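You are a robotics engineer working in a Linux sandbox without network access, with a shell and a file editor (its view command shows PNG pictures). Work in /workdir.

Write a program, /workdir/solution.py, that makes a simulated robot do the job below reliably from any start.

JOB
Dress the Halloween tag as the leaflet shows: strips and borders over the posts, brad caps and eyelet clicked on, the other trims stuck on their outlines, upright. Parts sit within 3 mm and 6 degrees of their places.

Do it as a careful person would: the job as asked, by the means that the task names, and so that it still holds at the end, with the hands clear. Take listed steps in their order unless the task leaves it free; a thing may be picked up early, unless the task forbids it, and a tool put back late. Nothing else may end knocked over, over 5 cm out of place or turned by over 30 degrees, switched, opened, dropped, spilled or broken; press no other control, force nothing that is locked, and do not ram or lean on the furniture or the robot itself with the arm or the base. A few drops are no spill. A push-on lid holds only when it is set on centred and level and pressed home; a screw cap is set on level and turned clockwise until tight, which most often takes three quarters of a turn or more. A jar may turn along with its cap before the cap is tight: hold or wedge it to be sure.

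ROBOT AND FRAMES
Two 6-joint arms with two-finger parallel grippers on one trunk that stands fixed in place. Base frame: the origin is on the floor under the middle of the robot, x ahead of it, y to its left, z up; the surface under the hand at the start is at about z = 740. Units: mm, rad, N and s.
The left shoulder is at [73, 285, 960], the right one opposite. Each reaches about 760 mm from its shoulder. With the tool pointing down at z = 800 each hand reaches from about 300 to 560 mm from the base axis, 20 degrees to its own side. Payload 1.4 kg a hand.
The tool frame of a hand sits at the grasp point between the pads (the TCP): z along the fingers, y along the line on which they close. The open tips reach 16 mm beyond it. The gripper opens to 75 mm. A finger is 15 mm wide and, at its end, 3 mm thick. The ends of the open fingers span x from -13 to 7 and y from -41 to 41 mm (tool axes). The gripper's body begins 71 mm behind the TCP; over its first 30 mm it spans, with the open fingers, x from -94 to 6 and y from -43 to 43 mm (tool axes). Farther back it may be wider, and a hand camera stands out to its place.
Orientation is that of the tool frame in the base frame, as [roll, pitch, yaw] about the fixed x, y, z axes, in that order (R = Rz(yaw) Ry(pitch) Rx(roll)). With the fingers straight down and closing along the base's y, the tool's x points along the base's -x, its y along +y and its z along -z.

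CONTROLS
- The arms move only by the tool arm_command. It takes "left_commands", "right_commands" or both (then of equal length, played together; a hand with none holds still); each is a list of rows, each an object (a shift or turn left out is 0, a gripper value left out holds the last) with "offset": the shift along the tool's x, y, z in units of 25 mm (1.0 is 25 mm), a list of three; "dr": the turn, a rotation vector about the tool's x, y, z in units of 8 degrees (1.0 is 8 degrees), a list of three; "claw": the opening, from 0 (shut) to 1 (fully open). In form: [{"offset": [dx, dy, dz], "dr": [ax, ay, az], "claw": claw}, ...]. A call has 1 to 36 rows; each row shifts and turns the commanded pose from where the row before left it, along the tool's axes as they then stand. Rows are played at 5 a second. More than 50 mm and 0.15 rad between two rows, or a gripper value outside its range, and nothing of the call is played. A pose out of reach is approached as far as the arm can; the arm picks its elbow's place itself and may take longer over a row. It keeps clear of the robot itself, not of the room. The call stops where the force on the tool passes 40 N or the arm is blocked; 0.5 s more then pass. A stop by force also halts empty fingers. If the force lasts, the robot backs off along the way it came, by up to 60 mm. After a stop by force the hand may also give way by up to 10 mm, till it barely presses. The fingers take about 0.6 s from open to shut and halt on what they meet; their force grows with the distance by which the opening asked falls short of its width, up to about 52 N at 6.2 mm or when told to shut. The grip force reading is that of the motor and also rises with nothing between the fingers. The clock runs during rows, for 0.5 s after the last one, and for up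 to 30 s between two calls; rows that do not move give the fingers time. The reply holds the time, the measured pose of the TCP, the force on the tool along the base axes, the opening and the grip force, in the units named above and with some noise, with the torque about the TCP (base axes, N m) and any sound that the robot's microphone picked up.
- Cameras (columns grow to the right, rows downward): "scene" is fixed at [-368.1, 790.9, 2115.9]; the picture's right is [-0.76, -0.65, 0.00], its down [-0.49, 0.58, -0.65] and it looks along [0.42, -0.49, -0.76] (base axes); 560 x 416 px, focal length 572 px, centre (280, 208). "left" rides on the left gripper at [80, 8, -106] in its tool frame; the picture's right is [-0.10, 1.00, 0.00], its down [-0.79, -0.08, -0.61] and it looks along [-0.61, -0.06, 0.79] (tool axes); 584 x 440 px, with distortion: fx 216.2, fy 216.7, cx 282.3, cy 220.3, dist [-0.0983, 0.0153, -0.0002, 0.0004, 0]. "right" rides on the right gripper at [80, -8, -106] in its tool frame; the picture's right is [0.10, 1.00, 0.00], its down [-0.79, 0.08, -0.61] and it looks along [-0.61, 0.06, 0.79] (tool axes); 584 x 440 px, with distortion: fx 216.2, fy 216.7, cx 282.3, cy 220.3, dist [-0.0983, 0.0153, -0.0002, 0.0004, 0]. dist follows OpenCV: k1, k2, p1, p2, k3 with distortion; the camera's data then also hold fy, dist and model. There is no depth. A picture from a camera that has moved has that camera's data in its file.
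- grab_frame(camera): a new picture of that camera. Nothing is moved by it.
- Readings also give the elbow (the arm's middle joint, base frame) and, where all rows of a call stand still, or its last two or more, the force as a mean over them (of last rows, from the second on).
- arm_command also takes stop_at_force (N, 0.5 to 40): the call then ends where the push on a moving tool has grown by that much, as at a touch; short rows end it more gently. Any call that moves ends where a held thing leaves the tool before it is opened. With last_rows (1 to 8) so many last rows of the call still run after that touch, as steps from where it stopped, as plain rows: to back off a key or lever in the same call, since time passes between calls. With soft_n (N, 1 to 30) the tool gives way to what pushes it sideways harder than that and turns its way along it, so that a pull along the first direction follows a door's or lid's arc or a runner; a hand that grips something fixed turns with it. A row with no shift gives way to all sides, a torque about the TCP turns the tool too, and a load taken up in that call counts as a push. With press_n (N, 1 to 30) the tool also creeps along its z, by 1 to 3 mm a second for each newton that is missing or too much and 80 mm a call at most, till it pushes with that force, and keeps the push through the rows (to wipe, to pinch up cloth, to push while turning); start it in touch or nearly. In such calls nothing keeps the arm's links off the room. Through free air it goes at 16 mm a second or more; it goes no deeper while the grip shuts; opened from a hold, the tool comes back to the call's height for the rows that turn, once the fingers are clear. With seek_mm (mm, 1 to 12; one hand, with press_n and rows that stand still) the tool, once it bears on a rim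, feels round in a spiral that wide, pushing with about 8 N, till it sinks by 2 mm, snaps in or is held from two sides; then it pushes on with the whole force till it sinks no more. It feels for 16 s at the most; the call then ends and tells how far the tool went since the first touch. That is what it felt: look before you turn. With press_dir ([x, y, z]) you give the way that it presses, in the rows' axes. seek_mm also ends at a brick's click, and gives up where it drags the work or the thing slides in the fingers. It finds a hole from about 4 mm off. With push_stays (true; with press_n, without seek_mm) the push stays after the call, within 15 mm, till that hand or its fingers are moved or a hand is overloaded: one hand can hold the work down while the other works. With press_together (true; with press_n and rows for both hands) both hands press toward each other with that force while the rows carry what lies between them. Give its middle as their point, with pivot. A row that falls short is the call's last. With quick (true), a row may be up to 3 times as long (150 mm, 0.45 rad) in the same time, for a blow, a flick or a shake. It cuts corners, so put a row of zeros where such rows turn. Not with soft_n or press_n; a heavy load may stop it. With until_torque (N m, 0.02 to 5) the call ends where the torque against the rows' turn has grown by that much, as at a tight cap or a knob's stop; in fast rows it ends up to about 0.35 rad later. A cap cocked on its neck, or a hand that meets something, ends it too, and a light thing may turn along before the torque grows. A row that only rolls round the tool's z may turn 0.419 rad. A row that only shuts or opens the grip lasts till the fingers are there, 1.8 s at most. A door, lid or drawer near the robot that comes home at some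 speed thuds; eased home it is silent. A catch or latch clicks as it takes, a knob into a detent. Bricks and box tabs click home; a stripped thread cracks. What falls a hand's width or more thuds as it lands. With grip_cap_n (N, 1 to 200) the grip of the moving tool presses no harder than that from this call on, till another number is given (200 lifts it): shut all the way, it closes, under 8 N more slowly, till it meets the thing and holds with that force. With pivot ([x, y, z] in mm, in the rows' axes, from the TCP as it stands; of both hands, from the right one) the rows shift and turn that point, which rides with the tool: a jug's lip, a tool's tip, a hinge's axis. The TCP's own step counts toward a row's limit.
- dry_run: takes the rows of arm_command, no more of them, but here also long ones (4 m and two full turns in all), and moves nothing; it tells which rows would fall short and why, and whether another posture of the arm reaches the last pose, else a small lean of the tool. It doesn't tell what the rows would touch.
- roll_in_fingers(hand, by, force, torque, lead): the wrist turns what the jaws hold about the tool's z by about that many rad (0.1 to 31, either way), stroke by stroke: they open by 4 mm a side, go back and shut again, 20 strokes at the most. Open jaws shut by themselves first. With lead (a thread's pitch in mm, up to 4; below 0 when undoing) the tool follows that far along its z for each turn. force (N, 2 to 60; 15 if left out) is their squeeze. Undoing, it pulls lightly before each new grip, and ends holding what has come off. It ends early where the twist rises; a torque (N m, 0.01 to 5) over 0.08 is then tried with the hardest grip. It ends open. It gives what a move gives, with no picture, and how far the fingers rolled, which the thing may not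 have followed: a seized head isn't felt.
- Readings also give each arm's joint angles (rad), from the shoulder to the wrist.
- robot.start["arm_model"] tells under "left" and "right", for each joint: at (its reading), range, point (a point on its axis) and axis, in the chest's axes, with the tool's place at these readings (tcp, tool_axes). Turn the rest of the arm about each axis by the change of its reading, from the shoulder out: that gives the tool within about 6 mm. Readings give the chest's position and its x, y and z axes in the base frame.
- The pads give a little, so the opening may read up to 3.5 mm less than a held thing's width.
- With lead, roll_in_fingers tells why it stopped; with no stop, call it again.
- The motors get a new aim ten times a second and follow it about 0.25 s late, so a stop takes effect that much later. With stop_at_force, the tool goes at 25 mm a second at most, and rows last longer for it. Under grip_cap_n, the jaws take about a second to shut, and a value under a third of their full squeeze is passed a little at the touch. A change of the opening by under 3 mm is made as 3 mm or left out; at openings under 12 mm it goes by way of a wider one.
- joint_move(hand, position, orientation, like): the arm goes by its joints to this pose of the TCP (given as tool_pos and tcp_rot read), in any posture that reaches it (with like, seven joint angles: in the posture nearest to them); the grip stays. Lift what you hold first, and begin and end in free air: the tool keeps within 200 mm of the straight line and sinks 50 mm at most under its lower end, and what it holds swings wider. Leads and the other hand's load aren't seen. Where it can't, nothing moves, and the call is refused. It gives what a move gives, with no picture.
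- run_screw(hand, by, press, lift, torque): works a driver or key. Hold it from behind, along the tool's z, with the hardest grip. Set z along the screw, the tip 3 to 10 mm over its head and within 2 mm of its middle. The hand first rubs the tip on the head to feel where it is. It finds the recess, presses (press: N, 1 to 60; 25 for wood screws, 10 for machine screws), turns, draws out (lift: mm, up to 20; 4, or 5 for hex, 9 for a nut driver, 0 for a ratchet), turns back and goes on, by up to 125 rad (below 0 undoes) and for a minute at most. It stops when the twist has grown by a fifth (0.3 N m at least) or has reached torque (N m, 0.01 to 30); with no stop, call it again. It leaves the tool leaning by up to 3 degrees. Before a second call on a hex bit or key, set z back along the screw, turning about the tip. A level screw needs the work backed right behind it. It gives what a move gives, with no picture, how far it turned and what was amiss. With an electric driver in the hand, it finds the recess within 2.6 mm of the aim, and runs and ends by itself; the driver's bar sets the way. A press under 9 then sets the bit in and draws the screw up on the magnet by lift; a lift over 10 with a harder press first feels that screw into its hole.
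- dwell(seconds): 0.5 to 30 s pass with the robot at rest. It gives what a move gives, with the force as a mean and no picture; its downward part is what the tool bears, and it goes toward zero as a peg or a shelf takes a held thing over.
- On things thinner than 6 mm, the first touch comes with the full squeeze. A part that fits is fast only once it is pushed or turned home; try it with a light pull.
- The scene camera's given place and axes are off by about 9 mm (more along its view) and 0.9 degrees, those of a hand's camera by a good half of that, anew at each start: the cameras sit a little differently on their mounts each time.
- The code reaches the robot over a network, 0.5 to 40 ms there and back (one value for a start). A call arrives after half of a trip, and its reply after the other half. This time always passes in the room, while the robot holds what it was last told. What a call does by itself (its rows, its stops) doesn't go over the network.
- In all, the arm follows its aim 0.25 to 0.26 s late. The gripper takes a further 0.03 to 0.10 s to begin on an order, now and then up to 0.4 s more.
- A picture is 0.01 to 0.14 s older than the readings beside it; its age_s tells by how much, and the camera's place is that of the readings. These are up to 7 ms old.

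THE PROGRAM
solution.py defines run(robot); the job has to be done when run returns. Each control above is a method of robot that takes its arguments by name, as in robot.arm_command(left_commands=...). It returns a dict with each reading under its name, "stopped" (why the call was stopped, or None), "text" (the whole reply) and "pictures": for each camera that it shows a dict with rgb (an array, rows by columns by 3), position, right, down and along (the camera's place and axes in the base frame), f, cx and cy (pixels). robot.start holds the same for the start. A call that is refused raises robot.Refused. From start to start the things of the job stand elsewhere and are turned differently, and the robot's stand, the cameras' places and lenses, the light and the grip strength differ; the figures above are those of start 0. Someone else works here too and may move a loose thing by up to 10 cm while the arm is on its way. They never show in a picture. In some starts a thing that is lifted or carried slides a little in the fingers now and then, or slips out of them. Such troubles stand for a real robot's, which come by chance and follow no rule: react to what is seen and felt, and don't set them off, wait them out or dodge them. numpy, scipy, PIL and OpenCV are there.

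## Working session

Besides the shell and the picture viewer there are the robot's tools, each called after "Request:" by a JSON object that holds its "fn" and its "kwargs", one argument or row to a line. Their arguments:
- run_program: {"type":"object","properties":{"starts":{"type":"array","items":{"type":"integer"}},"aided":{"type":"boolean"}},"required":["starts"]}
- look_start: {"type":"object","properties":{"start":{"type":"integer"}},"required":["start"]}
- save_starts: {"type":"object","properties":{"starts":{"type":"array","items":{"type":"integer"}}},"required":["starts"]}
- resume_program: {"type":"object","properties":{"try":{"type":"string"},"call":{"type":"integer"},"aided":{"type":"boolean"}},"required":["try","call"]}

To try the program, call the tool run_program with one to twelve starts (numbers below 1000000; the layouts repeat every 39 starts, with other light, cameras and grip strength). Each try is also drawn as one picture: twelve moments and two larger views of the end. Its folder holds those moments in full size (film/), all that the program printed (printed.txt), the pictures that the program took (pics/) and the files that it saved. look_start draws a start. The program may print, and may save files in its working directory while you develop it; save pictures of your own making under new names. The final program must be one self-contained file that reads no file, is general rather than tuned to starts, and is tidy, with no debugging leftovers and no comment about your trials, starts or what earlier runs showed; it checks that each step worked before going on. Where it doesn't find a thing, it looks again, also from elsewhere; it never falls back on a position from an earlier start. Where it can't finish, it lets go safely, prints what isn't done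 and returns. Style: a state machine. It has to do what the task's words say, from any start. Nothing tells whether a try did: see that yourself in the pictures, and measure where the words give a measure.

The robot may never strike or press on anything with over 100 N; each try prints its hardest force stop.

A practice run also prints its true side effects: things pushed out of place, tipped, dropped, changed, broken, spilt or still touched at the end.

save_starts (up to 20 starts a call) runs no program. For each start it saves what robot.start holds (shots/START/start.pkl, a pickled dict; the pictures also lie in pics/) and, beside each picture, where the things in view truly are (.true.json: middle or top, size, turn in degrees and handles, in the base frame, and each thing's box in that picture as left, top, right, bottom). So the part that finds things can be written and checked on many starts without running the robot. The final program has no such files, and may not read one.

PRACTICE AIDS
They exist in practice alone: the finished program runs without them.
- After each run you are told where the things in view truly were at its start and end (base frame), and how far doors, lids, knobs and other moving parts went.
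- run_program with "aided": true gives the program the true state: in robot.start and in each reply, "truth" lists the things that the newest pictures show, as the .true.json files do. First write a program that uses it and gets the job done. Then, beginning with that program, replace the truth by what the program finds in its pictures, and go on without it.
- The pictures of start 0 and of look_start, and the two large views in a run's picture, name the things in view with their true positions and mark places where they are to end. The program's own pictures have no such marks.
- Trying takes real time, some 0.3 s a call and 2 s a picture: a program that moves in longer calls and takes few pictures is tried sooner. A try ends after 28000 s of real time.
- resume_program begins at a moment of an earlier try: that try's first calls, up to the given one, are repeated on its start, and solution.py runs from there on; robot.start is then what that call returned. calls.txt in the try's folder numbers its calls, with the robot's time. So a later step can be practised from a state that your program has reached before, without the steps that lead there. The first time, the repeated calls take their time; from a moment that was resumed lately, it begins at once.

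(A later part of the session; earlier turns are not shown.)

```bash
cd /workdir && wc -l src/*.py dev/*.py && cat src/h_job.py
```

```text
   170 src/a_geometry.py
   224 src/b_kit.py
   317 src/c_vision.py
   314 src/d_arm.py
   122 src/e_room.py
   200 src/f_bench.py
   319 src/g_plan.py
   501 src/h_job.py
    39 dev/e10.py
    13 dev/e11.py
    53 dev/e12.py
    12 dev/e13.py
    20 dev/e14.py
    27 dev/e2.py
    32 dev/e3.py
    23 dev/e4.py
    31 dev/e5.py
    15 dev/e6.py
    68 dev/e7.py
    34 dev/e8.py
    40 dev/e9.py
    25 dev/p9.py
     7 dev/state.py
    96 dev/trace.py
    21 dev/x1.py
    56 dev/x2.py
    23 dev/x3.py
     7 dev/x4.py
    14 dev/x5.py
    55 dev/xlib.py
  2878 total


# ---------------------------------------------------------------- the job

class State(enum.Enum):
    WAKE = "find the tag and learn each arm's errors"
    CHOOSE = "take up the next place on the leaflet"
    SEARCH = "look for parts that are not known"
    APPROACH = "go over the part and find it anew"
    REACH = "bring the open fingers round it"
    GRIP = "take it and see how it sits in the fingers"
    CARRY = "bring it over its place"
    SEAT = "lower it over its posts or into its hole"
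    CLICK = "press it home"
    LAY = "lay it on its outline, or set it aside"
    RELEASE = "let go, and take a trim up again if it lies a little off"
    PRESS = "stick the trim on, with the fingertips"
    CHECK = "see that it sits right"
    RECOVER = "get clear after a setback"
    INSPECT = "look over the whole tag"
    FINISH = "take the hands away and report"
    DONE = "nothing is left"


PARKS = {"left": (250, 480, 960), "right": (260, -370, 960)}        # in the base frame
# Poses for the left hand, mirrored for the right: place, yaw, tilt and roll in degrees.
TAG_SEEKING = (((340, 150, 920), -25, 10, 0), ((380, 200, 900), -60, 10, 0), ((340, 40, 920), 0, 10, 0))    # base frame
LESSONS = (((-70, 150, 140), -10, -5, 0), ((-100, 170, 80), -85, 5, 0), ((0, 30, 55), -60, 20, 0),
           ((-20, 30, 55), 0, 15, 0), ((-40, 10, 55), -35, -10, 15))
LOOKOUTS = at_height([*itertools.product((-150, -10, 130), (-380, -240, -100, 70, 230)), (215, -290)], BOARD_Z)
HOPS = ((0, 0), (0, 0), (1.6, 0), (-1.6, 0), (0, 1.4), (0, -1.4), (-3, 0), (3, 0), (-4.6, 0))    # along and across the camera's view
RAMP = np.array([0.3, 0.55, 0.8, 1, 1, 1, 0.6, 0.2, 0])
STICKING = 10.0         # N to press a trim on
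FIRM_SQUEEZE = 48.0     # N on a part that only needs pressing home
ALLOWANCES = (0.47, 0.53, 0.6, 0.7)     # the share of the tolerance that a trim may use up, laying after laying
SLIDING = (3.0, 0.8, 3.0), (1.5, 6.0, 1.5)      # how far a part may slide in the fingers, mm and degrees
TRIES, SETBACKS = 24, 60        # approaches for one place, and setbacks in all, before it gives up


def mirror_pose(arm, place, yaw, tilt, roll):
    side = -arm.sign
    return frame(np.multiply(place, (1, side, 1)), tool_turn(side * yaw * DEG, tilt * DEG, side * roll * DEG))


def hover_over(tool, load=NO_POINTS):
    return raised(shifted(tool, EZ * HOVER), np.r_[FINGERTIP, BODY_SKIN, load], POST_HEIGHT + 7)


def sighting(arm, relief, pick, small):
    """The pose from which a part is made out before it is taken.

    Leant far, the camera meets glare or sees it too flat; a small part must stay in sight between the fingers.
    """
    tool = pick.tool
    tilt = math.atan2(-tool[2, 0], -tool[2, 2])
    for share in (1, 0.7, 0.4):
        steeper = hover_over(tool @ about(FINGERTIP[0], EY * share * (tilt - np.clip(tilt, -8 * DEG, 22 * DEG))))
        for pose in reachable(arm, steeper, 6, 30 if small else 60, 0.03):
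            hidden = small and abs((pose - steeper)[:3, 3] @ tool[:3, 1]) > 6
            if not hidden and arm.joints_for(pose)[2] > ELBOW_STEADY and relief.room(pose, pick.gap, 3) > 4:
                return pose
    return hover_over(tool)


def heading_of(tool):
    return math.atan2(-tool[0, 1], tool[1, 1])


class Job:
    """The state machine: one method for each state, which gives the next."""

    def __init__(self, robot):
        self.robot, self.arms = robot, [Arm(robot, "left"), Arm(robot, "right")]
        self.bench, self.places = Bench(), leaflet()
        self.bench.items = [Item(kind, flat(x, y, STAND_Z)) for kind, x, y in STANDS]
        self.missing, self.lookouts, self.allowances, self.rounds, self.setbacks = [], [], [], 0, 0
        self.place = self.item = self.plan = self.hold = self.goal = self.opening = None

    def run(self):
        state = State.WAKE
        while state is not State.DONE:
            try:
                state = getattr(self, state.name.lower())()
            except (Setback, self.robot.Refused) as why:
                print(f"Setback in {state.name.lower()}: {why}")
                self.setbacks += 1
                state = State.RECOVER if self.setbacks < SETBACKS and state is not State.FINISH else State.FINISH

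    # -- moving and looking

    def other(self, arm):
        return self.arms[arm is self.arms[0]]

    def load(self):
        return carry(self.hold.pose, self.item.kind.corners) if self.hold else NO_POINTS

    def move(self, arm, pose, gap=None):
        """Take a hand over everything to a pose."""
        self.arm = arm
        arm.renew_aim()
        relief = Relief(self.bench.bodies(but=self.hold and self.item))
        goals = route(arm, relief, arm.pose, pose, max(arm.gap, gap or 0), self.load())
        if not goals or not arm.allows(goals, gap):
            raise Setback(f"the {arm.side} hand has no way there")
        arm.follow(goals, gap, rest=1)
        if abs(arm.q - goals[-1]).max() > 0.03:
            arm.aim_known = False
            arm.renew_aim()

    def park(self, arm):
        if not arm.parked:
            self.move(arm, arm.base() @ frame(PARKS[arm.side], tool_turn(-arm.sign * 25 * DEG, 10 * DEG)))
            arm.parked = True

    def travel(self, arm, pose, gap=None):
        """The other hand makes way, then this one goes."""
        self.park(self.other(arm))
        self.move(arm, pose, gap)

    def look(self, learn=True, search=0):
        """A picture from the working hand, set right by the tag where that is in view."""
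        view = self.arm.snap()
        if self.hold:
            self.item.pose = self.arm.pose @ self.hold.pose
        view.heed(self.bench.blockers())
        view.anchored = self.arm.see_tag(view, search, learn) is not None
        return view

    def look_at(self, point, turn=0):
        arm, pose = viewpoint(self.arms, Relief(self.bench.bodies()), point, turn)
        if arm is None:
            return None
        self.travel(arm, pose, FULL_GAP)
        return self.look()

    def see_hold(self, mm, degrees, learn=True):
        """Look how the part sits in the fingers; the scatter is along the view, across it and in height."""
        view = self.look(learn)
        tool = view.pose @ inv(self.arm.mount())
        self.item.pose = tool @ self.hold.pose
        fit = self.bench.fit(view, self.item, level_spread(self.item.pose, mm, degrees, heading_of(tool)), 4.0)
        if fit.score < 0.7 or not fit.sure:
            slid = self.bench.fit(view, self.item, level_spread(self.item.pose, *SLIDING, heading_of(tool)), 6.0)
            fit = slid if slid.sure and (slid.score > fit.score + 0.17 or not fit.sure) else fit
        if fit.sure:
            self.item.pose, self.hold = fit.pose, Hold(inv(tool) @ fit.pose, self.hold.width)
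        return fit.sure

    def still_held(self):
        if abs(self.arm.gap - self.hold.width + 1) > 3:
            raise Setback(f"the {self.item.kind.name} is not between the fingers")

    def align(self, pose):
        """Bring the held part to a pose in the air, as closely as the arm can."""
        arm, kind = self.arm, self.item.kind
        arm.glide(pose @ inv(self.hold.pose))
        arm.steer(pose @ inv(self.hold.pose), carry(self.hold.pose, kind.anchors), 1.0, 1.2, 4)
        self.still_held()
        self.see_hold(0.3, 0.4)
        arm.steer(pose @ inv(self.hold.pose), carry(self.hold.pose, kind.anchors), 0.7, 1.0, 8)

    def planned(self, ask):
        """What a planner answers for the part in hand; if nothing, one that goes nearer to the joints' limits."""
        return next(filter(None, (ask(Planner(self.arms, self.bench, self.item, margin)) for margin in (0.06, 0.01))), None)

    def recentred(self, tool, hold, learn):
        """The tool's pose for taking the part, shifted to where a new picture shows it."""
        item = self.item
        item.pose = tool @ hold.pose
        fit = self.bench.fit(self.look(learn), item, level_spread(item.pose, (2, 2, 0.4), 1.0), 3.0)
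        return shifted(tool, (fit.pose - item.pose)[:3, 3] * (1, 1, 0) * fit.sure)

    def new_round(self, near):
        """List the points to look at for parts, beginning with this one."""
        self.lookouts = [near, *sorted(LOOKOUTS, key=lambda point: norm(point - near))]
        self.rounds += 1

    def lose(self, item):
        self.bench.items = [other for other in self.bench.items if other is not item]
        self.missing += [item] * (not item.kind.round)
        self.new_round(np.r_[item.middle[:2], BOARD_Z])

    def fault(self, view, place):
        """By how much a placed part is off, as a share of what is allowed; None if it cannot be seen."""
        item = place.item or self.item
        scatter = ((2, 2, 1.5), 2.5) if place.fix is Fix.POSTS else ((2, 2, 0.3), (0.6, 0.6, 3))
        fit = self.bench.fit(view, item, level_spread(item.pose, *scatter), 3.5)
        if not (fit.sure and view.anchored) or place.fix is Fix.POSTS and fit.score < 0.56:
            return None
        item.pose = fit.pose
        turn = lean_of(fit.pose) if item.kind.round else norm(rotvec(inv(place.pose) @ fit.pose))
        high = (carry(fit.pose, item.kind.anchors) - carry(place.pose, item.kind.anchors))[:, 2].max()
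        share = max(norm((fit.pose - place.pose)[:2, 3]) / 3, turn / (6 * DEG), high / 3)
        return share / 1.8 if place.fix is Fix.POSTS else share     # on its posts, a part cannot be a little off

    def to_redo(self, fault, limit):
        """Whether the part is to be taken again; if it is over the limit but still within bounds, only where that is easy."""
        if fault is None or fault > 1:
            return True
        return fault > limit and self.place.tries < TRIES // 2 and self.planned(lambda planner: planner.direct(planner.here, self.place))

    def seated(self):
        """Whether the part stands in its hole or on its post."""
        place, pose = self.place, self.item.pose
        return place.fix is Fix.CLICK and norm((pose - place.pose)[:2, 3]) < 3.5 and lean_of(pose) < 25 * DEG

    def set_down(self):
        """Lower the part in hand onto whatever is under it, and let go."""
        arm = self.arm
        room = Relief(self.bench.bodies(but=self.item)).over(carry(arm.pose, np.r_[self.load(), finger_points(round(arm.gap))]))
        arm.glide(shifted(arm.pose, -EZ * room))
        self.item.pose, self.hold = arm.pose @ self.hold.pose, None
        arm.grip(arm.gap + 9)
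        arm.glide(hover_over(arm.pose))

    # -- the states

    def wake(self):
        arm = self.arm = next(arm for arm in self.arms if not arm.taught)
        other, views = self.other(arm), []
        arm.start_over(other.base() if other.taught else arm.from_base)
        found = other.taught or self.look(search=200).anchored
        for pose in TAG_SEEKING:
            if not found:
                self.travel(arm, arm.base() @ mirror_pose(arm, *pose))
                found = self.look(search=200).anchored
        relief = Relief(self.bench.bodies())
        for lesson in LESSONS * found:
            poses = reachable(arm, mirror_pose(arm, *lesson), 18, 220, 0.08)
            pose = next((pose for pose in poses if relief.room(pose, FULL_GAP, 5) > 5), None)
            if pose is not None:
                self.travel(arm, pose)
                view = self.look(search=70 * (len(views) < 2))
                views += [view] * view.anchored
        if len(views) < 3:
            self.arms.reverse()
            self.setbacks += SETBACKS // 6
            raise Setback(f"the {arm.side} hand cannot make out the tag")
        arm.taught = True
        for view in views:
            self.bench.notice(view)
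        self.new_round(np.array([-90.0, -270.0, BOARD_Z]))
        return State.CHOOSE if other.taught else State.WAKE

    def choose(self):
        todo = [place for place in self.places if place.item is None]
        if not todo or todo[0].tries >= TRIES:
            return State.FINISH if todo else State.INSPECT
        self.place = place = todo[0]
        kinds = [place.kind for place in todo]
        if self.lookouts and any(len(self.bench.loose(kind)) < kinds.count(kind) for kind in kinds):
            return State.SEARCH
        self.lookouts, items = [], sorted(self.bench.loose(place.kind), key=lambda item: norm(item.middle - place.pose[:3, 3]))
        for self.item in items:
            self.plan = self.planned(lambda planner: planner.plan(place))
            if self.plan:
                return State.APPROACH
        print(f"No {place.kind.name} is in {'reach' if items else 'sight'}; looking again.")
        place.tries += TRIES // 4
        for item in items:
            view = self.look_at(item.middle, (0, 60, -60)[place.tries // 6 % 3])
            if not (view and self.bench.confirm(view, item)):
                self.lose(item)
        if not items:
            self.new_round(place.pose[:3, 3])
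        return State.CHOOSE

    def search(self):
        point = self.lookouts.pop(0)
        view = self.look_at(point, (0, 0, 60, -60)[self.rounds % 4])
        if view:
            for item in list(self.missing):
                pose = self.bench.seek(view, item, point)
                if pose is not None:
                    item.pose = pose
                    self.missing.remove(item)
                    self.bench.items.append(item)
            self.bench.notice(view)
        return State.CHOOSE

    def approach(self):
        item, old = self.item, self.plan
        self.place.tries += 1
        self.goal, self.allowances = None, list(ALLOWANCES)
        relief = Relief(self.bench.bodies())
        self.travel(old.arm, sighting(old.arm, relief, old.pick, item.kind.radius < 25), old.pick.gap)
        view = self.look()
        found = self.seated() and self.fault(view, self.place) is not None or self.bench.confirm(view, item)
        if not found or item.kind is not self.place.kind:
            print(f"The {self.place.kind.name} is not where it was.")
            if item.kind is self.place.kind:
                self.bench.failed[item.kind].append(old.pick.tool)
                self.lose(item)
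            return State.CHOOSE
        self.plan = plan = self.planned(lambda planner: planner.again(old, self.place))
        if plan is None or self.place.tries > TRIES:
            return State.CHOOSE
        change = inv(old.pick.tool) @ plan.pick.tool
        return State.REACH if plan.arm is old.arm and norm(change[:3, 3]) < 14 and norm(rotvec(change)) < 17 * DEG else State.APPROACH

    def reach(self):
        arm, tool, hold = self.arm, self.plan.pick.tool, self.plan.hold
        pads = np.array([(0, side * hold.width / 2, TIP) for side in (1, -1)])
        if norm(rotvec(inv(arm.pose) @ tool)) > 12 * DEG or norm((arm.pose - tool)[:2, 3]) > 20:
            self.move(arm, hover_over(tool), self.plan.pick.gap)
            tool = self.recentred(tool, hold, True)
        if (arm.pose - tool)[2, 3] > 8:
            arm.glide(shifted(tool, EZ * 18), pitch=5, gap=self.plan.pick.gap)
            arm.steer(shifted(tool, EZ * 18), pads, 2.0, 6.0)
            arm.glide(tool)
        arm.steer(tool, pads, 1.2, 0.6)
        tool = self.recentred(tool, hold, False)
        arm.settle(tool, pads, 1.5, 0.8)
        self.plan = replace(self.plan, pick=replace(self.plan.pick, tool=tool))
        return State.GRIP

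    def grip(self):
        arm, item, tool, hold = self.arm, self.item, self.plan.pick.tool, self.plan.hold
        slip = (tool[:3, 3] - arm.pose[:3, 3]) @ tool[:3, :3] * (1, 0, 1)
        arm.grip(0, FIRM_SQUEEZE if self.seated() else item.kind.squeeze)
        if abs(arm.gap - hold.width + 1) > 3:
            raise Setback(f"the fingers have not closed on the {item.kind.name}")
        self.hold, arm.snapped = Hold(shifted(hold.pose, slip), hold.width), False
        if self.seated():
            self.plan, self.goal, self.opening = replace(self.plan, place=self.place), self.place.pose, self.plan.pick.gap
            return State.CLICK
        arm.glide(shifted(arm.pose, EZ * 8), pitch=2.5)
        arm.glide(hover_over(tool, self.load()), pitch=5)
        self.still_held()
        self.see_hold((1.5, 0.7, 0.7), (1.0, 2.5, 1.0))
        return State.CARRY

    def carry(self):
        arm, before = self.arm, self.hold
        put = self.planned(lambda planner: planner.put(arm, self.hold, self.plan.place, True))
        if put is None:
            raise Setback(f"the {self.item.kind.name} sits badly in the fingers")
        self.goal, self.opening = put.tool @ self.hold.pose, put.gap
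        self.opening += 3 * (self.item.kind is CAT)       # a finger may rest against the bone border, which is fast by then
        self.travel(arm, hover_over(put.tool, self.load()))
        self.still_held()
        self.see_hold(0.5, 0.7)
        change = inv(before.pose) @ self.hold.pose
        if norm(change[:3, 3]) > 2 or norm(rotvec(change)) > 3 * DEG:
            return State.CARRY
        return State.SEAT if self.plan.place.fix in (Fix.POSTS, Fix.CLICK) else State.LAY

    def seat(self):
        arm, kind = self.arm, self.item.kind
        top, depths = (0.0, (1.0, 0.5)) if kind is EYELET else (POST_HEIGHT, (3.0, 2.0))
        for hop in HOPS:
            goal = shifted(self.goal, rot(EZ * heading_of(arm.pose)) @ (*hop, 0))
            self.align(shifted(goal, EZ * (top + 1.8 - carry(goal, kind.anchors)[:, 2].min())))
            arm.glide(goal @ inv(self.hold.pose), pitch=1.0, rest=1)
            for pressed, depth in enumerate(depths):
                if pressed:
                    arm.push(carry(self.hold.pose, kind.anchors.mean(0)), (3, 5, 5, 2))
                self.still_held()
                self.see_hold(0.4, (0.7, 0.7 if kind.round else 3.0, 0.7), learn=False)
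                if arm.snapped or carry(self.item.pose, kind.anchors)[:, 2].max() < top - depth:
                    return State.CLICK if self.plan.place.fix is Fix.CLICK else State.RELEASE
            arm.glide(shifted(arm.pose, EZ * 4))
        raise Setback(f"the {kind.name} does not go {Fix.POSTS.value if top else 'into its hole'}")

    def click(self):
        for force in (24, 28, 32) if self.item.kind is EYELET else (19, 23, 27):
            if not self.arm.snapped:
                self.arm.push(carry(self.hold.pose, self.item.kind.middle), RAMP * force)
        return State.RELEASE

    def lay(self):
        arm, back = self.arm, inv(self.hold.pose)
        arm.glide(shifted(self.goal, EZ * 6) @ back, pitch=4)
        arm.steer(shifted(self.goal, EZ * 6) @ back, carry(self.hold.pose, self.item.kind.anchors), 2.0, 2.5)
        if self.plan.place.fix is Fix.NONE:
            arm.glide(shifted(self.goal, EZ * -0.7) @ back, pitch=1.5, rest=1)
        else:
            self.align(shifted(self.goal, EZ * 1.2))
            arm.settle(shifted(self.goal, EZ * 1.2) @ inv(self.hold.pose), carry(self.hold.pose, self.item.kind.anchors), 0.7, 1.0)
        return State.RELEASE

    def release(self):
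        arm, item, place = self.arm, self.item, self.plan.place
        self.still_held()
        if place.fix is not Fix.GLUE:
            arm.play([arm.q])
        hold, self.hold = self.hold, None
        item.pose = self.goal if place.fix is Fix.NONE else place.pose
        arm.grip(self.opening)
        if place.fix is Fix.GLUE and self.allowances and (self.fault(self.look(), place) or 0) > self.allowances.pop(0):
            tool = shifted(arm.pose, item.pose[:3, 3] - carry(arm.pose, hold.pose[:3, 3]))
            self.plan = replace(self.plan, hold=hold, pick=Stance(0, tool, self.opening))
            arm.glide(shifted(arm.pose, EZ * (tool - arm.pose)[2, 3]))
            return State.GRIP
        arm.glide(shifted(arm.pose, EZ * 8), hover_over(arm.pose), pitch=3.5)
        if place.fix is Fix.NONE:
            item.distance = math.inf
            self.bench.notice(self.look())
            if item not in self.bench.items:
                self.lose(item)
            return State.CHOOSE
        if place.fix is Fix.GLUE:
            return State.PRESS
        if place.fix is Fix.CLICK and not arm.snapped:
            print(f"The {item.kind.name} has not clicked; taking it anew where it stands.")
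            self.bench.failed[item.kind].append(self.goal @ inv(hold.pose))
            item.pose = shifted(place.pose, EZ * 2.5)
            return State.CHOOSE
        place.item, item.placed = item, True
        return State.CHECK if place.fix is Fix.POSTS else State.CHOOSE

    def press(self):
        arm, item, turn = self.arm, self.item, self.arm.pose[:3, :3]
        if self.to_redo(self.fault(self.look(), self.place) or 0, 0.85):
            print(f"The {item.kind.name} is off its outline; taking it again.")
            return State.CHOOSE
        tip = FINGERTIP[0] + EX * 5.5 * np.clip(-turn[2, 0] / 0.1, -1, 1)
        tool = frame(carry(item.pose, EZ * item.kind.height) - turn @ tip, turn)
        arm.grip(0, FREE_GRIP)
        if arm.gap > 3:
            raise Setback("the fingers do not shut")
        arm.glide(shifted(tool, EZ * 5), pitch=4)
        arm.steer(shifted(tool, EZ * 5), tip[None], 0.2 * np.ptp(item.kind.outline, axis=0).min(), 5.0)
        arm.glide(shifted(tool, -1.5 * EZ), pitch=2.5)
        arm.push(tip, RAMP * STICKING)
        if abs(arm.miss(tool, tip[None])[1]) > 3.5:
            raise Setback(f"the fingertips have not met the {item.kind.name}")
        arm.glide(shifted(arm.pose, EZ * 4), hover_over(tool), pitch=4)
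        arm.grip(FULL_GAP)
        self.place.item, item.placed = item, True
        return State.CHECK

    def check(self):
        place, item = self.place, self.item
        fault = self.fault(self.look(), place) if self.arm.pose[2, 2] < -0.88 else None
        for turn in (0, 60, -60):
            if fault is None or turn == 0 and fault > 0.6:
                view = self.look_at(place.pose[:3, 3], turn)
                fault = view and self.fault(view, place)
        if self.to_redo(fault, 0.72 if place.fix is Fix.GLUE and place.tries < 6 else 0.85):
            print(f"The {item.kind.name} is not right; taking it again.")
            place.item, item.placed = None, False
        elif item.kind is CAT:
            for later in self.places:
                later.pose = blend(later.pose, item.pose @ inv(place.pose) @ later.pose, 0.5 * (later.kind is BAT))
        return State.CHOOSE

    def recover(self):
        arm = self.arm
        if self.item and self.plan:
            putting = self.hold and self.goal is not None
            self.bench.failed[self.item.kind].append(self.goal @ inv(self.hold.pose) if putting else self.plan.pick.tool)
        if self.hold and abs(arm.gap - self.hold.width + 1) > 3:
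            self.item.pose, self.hold = arm.pose @ self.hold.pose, None
            self.lose(self.item)
        if not self.hold and self.plan and arm.gap < self.plan.pick.gap - 3:
            arm.grip(self.plan.pick.gap)
        arm.glide(hover_over(shifted(arm.pose, EZ * (8 - HOVER)), self.load()), pitch=4)
        arm.renew_aim()
        if not self.hold:
            return State.CHOOSE if all(arm.taught for arm in self.arms) else State.WAKE
        self.still_held()
        self.see_hold(2.0, 8.0)
        self.item.pose = arm.pose @ self.hold.pose
        plan = self.planned(lambda planner: planner.aside(arm, self.hold, self.place))
        if plan is None:
            self.set_down()
            self.lose(self.item)
            return State.CHOOSE
        self.plan = replace(plan, pick=self.plan.pick)
        return State.CARRY

    def inspect(self):
        faults = {}
        for point in ((-50, 0, 0), (30, 0, 0)):
            view = self.look_at(np.array(point, float))
            for place in self.places:
                fault = view and place.fix is Fix.GLUE and self.fault(view, place)
                faults.setdefault(place, []).extend([fault] if fault else [])
        for place, found in faults.items():
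            self.place, self.item = place, place.item
            if place.fix is Fix.GLUE and self.to_redo(np.mean(found) if found else None, 0.9):
                print(f"The {place.kind.name} has moved; taking it again.")
                place.item.placed, place.item = False, None
        return State.FINISH if all(place.item for place in self.places) else State.CHOOSE

    def finish(self):
        if self.hold:
            with contextlib.suppress(Setback, self.robot.Refused):
                self.set_down()
        for arm in self.arms:
            with contextlib.suppress(Setback, self.robot.Refused):
                self.park(arm)
        undone = [place for place in self.places if place.item is None]
        print("\n".join(f"Not done: the {place.kind.name} is not {place.fix.value}." for place in undone) or "The tag is dressed.")
        return State.DONE


def run(robot):
    Job(robot).run()
```

```bash
cd /workdir && cat src/d_arm.py
```

```text
# ---------------------------------------------------------------- one arm

JOINT_LOW = np.array([-2.583, -1.536, 0.035, -1.536, 0.035, -2.059])
JOINT_HIGH = np.array([3.019, 2.059, 3.054, 1.536, 3.107, 2.059])
UPPER_ARM, FOREARM, ELBOW_BEND, WRIST, TOOL = 264.0, 252.24, 0.2402, 74.0, np.array([44.0, 0.0, 166.3])
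ELBOW_STEADY, ELBOW_LEAST = 0.8, 0.55                   # a straighter arm wavers, and cannot be steered
TRAIL = np.array([3, 13, 4.3, 2.6, 6, 4]) * 1e-3        # how far friction holds each joint behind its aim
DROOP = np.array([0, 3, 0, 0, 0, 0]) * 1e-3             # how far its weight takes it beyond
RELUCTANCE = np.array([50, 170, 50, 40, 40, 15])        # mm per rad: fine steering spares the stickiest joint
STIFFNESS = np.array([80, 80, 80, 10, 10, 10]) * 1e3    # N mm per rad
ROW_GRAIN = np.array([0.1] * 3 + [0.01 * DEG] * 3)      # the robot rounds each row to these steps
FULL_GAP, FREE_GRIP = 75.0, 200                         # the widest opening; the force that lifts the grip's limit
TAG_GUESS = (465.0, 30.0, 753.0)                        # the middle of the work area, in the base frame
PLATE_FRONT, PLATE_LEVEL, PLATE_HALF = 163, 817, 42     # what the robot keeps clear round the plate that bears its arms
FINGERTIP = np.array([(0, 0, TIP)])

# What the readings do not tell: one vector of errors, learnt from pictures of the tag.
OFFSET, PLAY, SAG, BASE, MOUNT = slice(0, 6), slice(6, 12), slice(12, 15), slice(15, 21), slice(21, 27)
ERROR_SIZES = np.r_[[0.04] * 6, [0.0015] * 6, [0.004] * 3, [80, 80, 10], [0.02, 0.02, 0.08], [3.5, 3.5, 6], [0.006] * 3]


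def spin(axis, angle):
    c, s = math.cos(angle), math.sin(angle)
    return np.array([[[1, 0, 0], [0, c, -s], [0, s, c]], [[c, 0, s], [0, 1, 0], [-s, 0, c]],
                     [[c, -s, 0], [s, c, 0], [0, 0, 1]]][axis])


def tool_turn(yaw, tilt=0.0, roll=0.0):
    """Fingers down, then leant: tilt swings them away from the camera, roll lowers one of them."""
    return spin(2, yaw) @ spin(0, roll) @ spin(1, -tilt) @ np.diag([-1.0, 1.0, -1.0])


def links(sign, q):
    """The tool's pose in the base frame, and each joint's axis and a point on it."""
    turn = spin(2, sign * q[0])
    points, axes = [np.array([60.0, -300.0 * sign, 960.0])], [sign * EZ] + [turn[:, 1]] * 3
    points.append(points[0] + 20 * turn[:, 0])
    for angle, link in zip(q[1:4], ((0, 0, UPPER_ARM), (-60, 0, 245), (0, 0, WRIST))):
        turn = turn @ spin(1, angle)
        points.append(points[-1] + turn @ link)
    axes.append(sign * turn[:, 0])
    turn = turn @ spin(0, sign * (q[4] - math.pi / 2)) @ spin(2, sign * q[5])
    return frame(points[-1] + turn @ TOOL, turn), np.array(axes + [sign * turn[:, 2]]), np.array(points + points[-1:])


def joints_of(sign, pose):
    """Joint angles for a tool pose in the base frame, or None when the arm is too short."""
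    wrist = pose[:3, 3] - pose[:3, :3] @ TOOL - (60.0, -300.0 * sign, 960.0)
    heading = math.atan2(wrist[1], wrist[0])
    turn = spin(2, -heading) @ pose[:3, :3]
    pitch = (math.atan2(turn[0, 2], turn[2, 2]) + 1) % (2 * math.pi) - 1
    out, up = math.hypot(wrist[0], wrist[1]) - WRIST * math.sin(pitch) - 20, wrist[2] - WRIST * math.cos(pitch)
    bend = (out * out + up * up - UPPER_ARM ** 2 - FOREARM ** 2) / (2 * UPPER_ARM * FOREARM)
    if abs(bend) > 1:
        return None
    elbow = math.acos(bend)
    shoulder = math.atan2(out, up) - math.atan2(FOREARM * math.sin(elbow), UPPER_ARM + FOREARM * bend)
    return np.array([sign * heading, shoulder, elbow + ELBOW_BEND, pitch - shoulder - elbow - ELBOW_BEND,
                     math.pi / 2 - sign * math.asin(np.clip(turn[1, 2], -1, 1)),
                     sign * math.atan2(turn[1, 0], turn[1, 1])])


def meets_plate(tool, margin):
    """Whether a hand with this pose in the base frame comes within the margin of the robot's plate."""
    hull = carry(tool, HAND_HULL)
    return ((hull[:, 0] < PLATE_FRONT + margin) & (abs(hull[:, 2] - PLATE_LEVEL) < PLATE_HALF)).any()


def weight_on_joints(q):
    """Rough gravity torque on shoulder, elbow and wrist, N m."""
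    lean = np.sin(np.cumsum(q[1:4]) - (0, ELBOW_BEND, 0))
    return np.cumsum((lean * (8.5, 5.0, 1.0))[::-1])[::-1]


@functools.lru_cache(64)
def about_shoulder(sign, *six):
    hub = frame((60.0, -300.0 * sign, 960.0))
    return hub @ twist(np.array(six)) @ inv(hub)


def camera_given(picture):
    u, _, v = np.linalg.svd(np.array([picture["right"], picture["down"], picture["along"]]).T)
    return frame(picture["position"], u @ v)


class Setback(Exception):
    """Something has not gone as planned."""


class Arm:
    """Moves one hand to true poses in the tag's frame, and learns its own errors from what it sees."""

    def __init__(self, robot, side):
        self.robot, self.side, self.sign = robot, side, -1 if side == "left" else 1
        self.q, self.lag = None, np.zeros(6)
        self.aim_known = self.parked = self.snapped = self.taught = False
        self.note(robot.start)
        self.aim, self.commanded = self.q, links(self.sign, self.q)[0]
        self.given_mount = inv(self.commanded) @ camera_given(robot.start["pictures"][side])
        self.start_over(inv(frame(TAG_GUESS)))

    def start_over(self, from_base):
        """Forget what was learnt, and begin from this guess of the base frame."""
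        self.from_base, self.errors, self.cov = from_base, np.zeros(len(ERROR_SIZES)), np.diag(ERROR_SIZES ** 2)
        self.see_fingers(self.robot.start["pictures"][self.side], self.robot.start[self.side + "_finger_gap"])

    def note(self, reply):
        side = self.side
        self.reply = reply
        self.gap = reply[side + "_finger_gap"]
        self.snapped |= any(line.startswith("heard") and "snap" in line for line in reply.get("text", "").splitlines())
        self.moved_to(frame(reply[side + "_tool_pos"], Rotation.from_euler("xyz", reply[side + "_tcp_rot"]).as_matrix()))

    def moved_to(self, reading):
        """Take a new reading; the play of each joint is forgotten as it turns."""
        q = joints_of(self.sign, reading)
        if q is None:
            q = np.delete(self.reply[self.side + "_joint angles"], 2)
        if self.q is not None:
            keep, turned = np.ones(len(self.errors)), abs(q - self.q)
            keep[PLAY] = np.exp(-turned / 0.3 - np.minimum(turned * 2, 0.01))
            self.lag *= math.exp(-turned.max() / 0.15)
            self.errors *= keep
            self.cov = self.cov * np.outer(keep, keep) + np.diag((1 - keep ** 2) * ERROR_SIZES ** 2)
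        self.q = q

    def joint_errors(self, q, errors):
        return errors[OFFSET] + errors[PLAY] + np.r_[0, errors[SAG] * weight_on_joints(q), 0, 0]

    def base(self, errors=None):
        """The base frame as this arm finds it."""
        return self.from_base @ about_shoulder(self.sign, *(self.errors if errors is None else errors)[BASE])

    def pose_at(self, q, errors=None):
        errors = self.errors if errors is None else errors
        return self.base(errors) @ links(self.sign, q + self.joint_errors(q, errors))[0]

    def mount(self, errors=None):
        return self.given_mount @ twist((self.errors if errors is None else errors)[MOUNT])

    @property
    def pose(self):
        return self.pose_at(self.q)

    def joints_for(self, pose, margin=0.0):
        """The readings at which the tool truly has this pose, or None where it is out of reach."""
        tool = inv(self.base()) @ pose
        q = joints_of(self.sign, tool)
        if q is None:
            return None
        q = q - self.joint_errors(q, self.errors)
        if (q < JOINT_LOW + margin).any() or (q > JOINT_HIGH - margin).any() or q[2] < ELBOW_LEAST - 0.15 + 2 * margin:
            return None
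        if tool[0, 3] < 380 and (meets_plate(tool, 200 * margin - 12) or meets_plate(links(self.sign, q)[0], 200 * margin)):
            return None
        return q

    def rates(self, points, q):
        """How points that ride with the tool move with each joint: points by axes by joints."""
        tool, axes, pivots = links(self.sign, q)
        return np.cross(axes, carry(tool, points)[:, None] - pivots).transpose(0, 2, 1)

    def camera(self, errors=None):
        return self.pose_at(self.q, errors) @ self.mount(errors)

    def doubt(self, place):
        """For a pose that follows from the errors: its rates of change with them, and its covariance."""
        back, steps = inv(place(self.errors)), ERROR_SIZES * 1e-3
        rate = np.array([untwist(back @ place(self.errors + step)) for step in np.diag(steps)]).T / steps
        return rate, rate @ self.cov @ rate.T + spread(0.1, 0.03)

    def learn(self, place, pose, cov):
        """Take in that such a pose has turned out to be this one, with this covariance."""
        rate, doubt = self.doubt(place)
        gain = self.cov @ rate.T @ np.linalg.inv(doubt)
        for _ in range(3):
            self.errors = self.errors + gain @ untwist(inv(place(self.errors)) @ pose)
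        self.cov = self.cov - gain @ (doubt - cov) @ gain.T

    def snap(self):
        view = View(self.robot.grab_frame(camera=self.side)["pictures"][self.side])
        view.pose = self.camera()
        view.hand = hand_blockers(self.pose, self.gap)
        return view

    def see_fingers(self, picture, gap):
        """Learn how the camera sits on its mount from the open fingers in its picture."""
        def place(errors):
            return inv(self.mount(errors))

        view, shape, doubt = View(picture), finger_shape(gap), self.doubt(place)[1]
        guess = place(self.errors)
        fit = max((view.fit(shape, guess, doubt, 14, frame(EZ * depth) @ guess) for depth in (0, -7, 7)),
                  key=lambda fit: fit.score)
        if fit.score > 0.45:
            self.learn(place, fit.pose, fit.cov)

    def see_tag(self, view, search=False, learn=True):
        """Correct the view's pose, and the errors, by the tag in the picture."""
        def place(errors):
            return inv(self.camera(errors))

        doubt = self.doubt(place)[1]
        reach = np.clip(2 + 2 * math.sqrt(doubt[:3, :3].trace()), 4, 10)
        starts = [None]
        if search:
            starts += [view.fit(TAG_BODY, pose, spread(15, 4), 10).pose
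                       for pose in view.scan(TAG_BODY, np.zeros(2), search, 0, np.arange(-15, 16, 3) * DEG, 3.0)]
        fit = max((view.fit(TAG, np.eye(4), doubt, reach if start is None else 4, start) for start in starts),
                  key=lambda fit: fit.count)
        if fit.score < (0.56 if search else 0.48) or fit.count < (150 if search else 40):
            return None
        correction = inv(fit.pose)
        if learn:
            self.learn(place, inv(correction @ view.pose), fit.cov)
        view.pose = correction @ view.pose
        view.hand = hand_blockers(view.pose @ inv(self.mount()), self.gap)
        return fit

    def rows_to(self, goals, gap=None):
        """Rows through these joint aims, as finely as the robot takes them, and the pose that they lead to."""
        rows, pose = [], self.commanded
        for q in goals:
            step = untwist(inv(pose) @ links(self.sign, q)[0])
            step = np.round(step / ROW_GRAIN) * ROW_GRAIN
            rows.append({"offset": (step[:3] / 25).tolist(), "dr": (step[3:] / (8 * DEG)).tolist()})
            pose = pose @ twist(step)
        if gap is not None:
            rows[0]["claw"] = float(np.clip(gap / FULL_GAP, 0, 1))
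        return rows, pose

    def allows(self, goals, gap):
        """Whether the robot itself would let the arm go through these joint angles."""
        rows = self.rows_to(goals[::-1 - len(goals) // 36][::-1], gap)[0]
        try:
            return "every row is in reach" in self.robot.dry_run(**{self.side + "_commands": rows})["text"]
        except self.robot.Refused:
            return False

    def play(self, aims, gap=None, **options):
        """Send the arm through these joint aims, in steps that keep within a row's limits."""
        steps, self.parked = [], False
        for start, end in zip((self.aim, *aims), aims):
            whole = untwist(inv(links(self.sign, start)[0]) @ links(self.sign, end)[0])
            count = int(max(norm(whole[:3]) / 42, norm(whole[3:]) / 0.128, abs(end - start).max() / 0.16)) + 1
            steps += list(np.linspace(start, end, count + 1)[1:])
        while steps:
            (rows, commanded), aim, steps = self.rows_to(steps[:36], gap), steps[:36][-1], steps[36:]
            self.note(self.robot.arm_command(**{self.side + "_commands": rows}, **options))
            self.aim, self.commanded = aim, commanded
            if self.reply["stopped"]:
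                self.aim, self.commanded, self.aim_known = self.q, links(self.sign, self.q)[0], False
                raise Setback(self.reply["stopped"])

    def renew_aim(self):
        """At the start and after a stop, tell the robot the aim in full.  For free air only."""
        if not self.aim_known:
            with contextlib.suppress(self.robot.Refused):
                self.note(self.robot.joint_move(hand=self.side, position=self.commanded[:3, 3].tolist(),
                                                orientation=Rotation.from_matrix(self.commanded[:3, :3]).as_euler("xyz").tolist()))
                self.aim_known = not self.reply["stopped"]

    def follow(self, goals, gap=None, rest=0):
        """Go through these joint angles, each joint aiming ahead by what its friction costs."""
        path = np.array([self.q, *goals])
        index = np.arange(len(path))
        ahead = path[np.minimum(index + 2, index[-1])] - path[np.maximum(index - 2, 0)]
        aims = path - DROOP + self.lag + TRAIL * np.clip(ahead / 3e-3, -1, 1)
        self.play([*aims, *[aims[-1]] * rest], gap)

    def glide(self, *poses, pitch=2.5, gap=None, rest=0):
        """Go straight from pose to pose, so many mm a row, as far as they are in reach."""
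        goals = []
        for start, end in zip((self.pose, *poses), poses):
            count = int(max(norm(end[:3, 3] - start[:3, 3]) / pitch, norm(rotvec(inv(start) @ end)) / 0.06)) + 1
            goals += [self.joints_for(blend(start, end, (k + 1) / count)) for k in range(count)]
        self.follow([q for q in goals if q is not None] or [self.q], gap, rest)

    def miss(self, pose, points):
        """How far points of the tool are from where this pose puts them: sideways and in height."""
        apart = carry(self.pose, points) - carry(pose, points)
        return np.linalg.norm(apart[:, :2], axis=1).max(), abs(apart[:, 2]).max()

    def steer(self, pose, points=FINGERTIP, sideways=1.0, height=1.0, tries=4):
        """Correct the pose in small steps until these points of the tool are close enough."""
        points = np.r_[points, points.mean(0) + 10 * np.r_[np.eye(3), -np.eye(3)]]
        for _ in range(tries):
            if (np.array(self.miss(pose, points[:-6])) < (sideways, height)).all():
                return
            wanted = (carry(pose, points) - carry(self.pose, points)).ravel()
            rates = (self.base()[:3, :3] @ self.rates(points, self.q)).reshape(-1, 6)
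            step = np.linalg.solve(rates.T @ rates + np.diag(RELUCTANCE ** 2) * len(points), rates.T @ wanted)
            goal = self.q + step
            self.follow([goal])
            self.lag = np.clip(self.lag + 0.35 * (goal - self.q), -TRAIL / 2, TRAIL / 2)

    def settle(self, pose, points, sideways, height):
        """Steer, then take the lead off the aim, so that the hand stays where it is."""
        for _ in range(3):
            self.steer(pose, points, sideways, height)
            self.play([self.q])
            if (np.array(self.miss(pose, points)) < (sideways + 0.5, height + 0.7)).all():
                return

    def push(self, point, forces):
        """Press down at this point of the tool with each force in turn: the soft joints are the spring."""
        give = -self.rates(np.array([point]), self.q)[0, 2] / STIFFNESS
        self.play([self.q + give * force for force in forces])

    def grip(self, gap, force=None):
        options = {} if force is None else {"grip_cap_n": force}
        self.play([self.aim] * (1 if gap or force == FREE_GRIP else 3), gap, **options)
```

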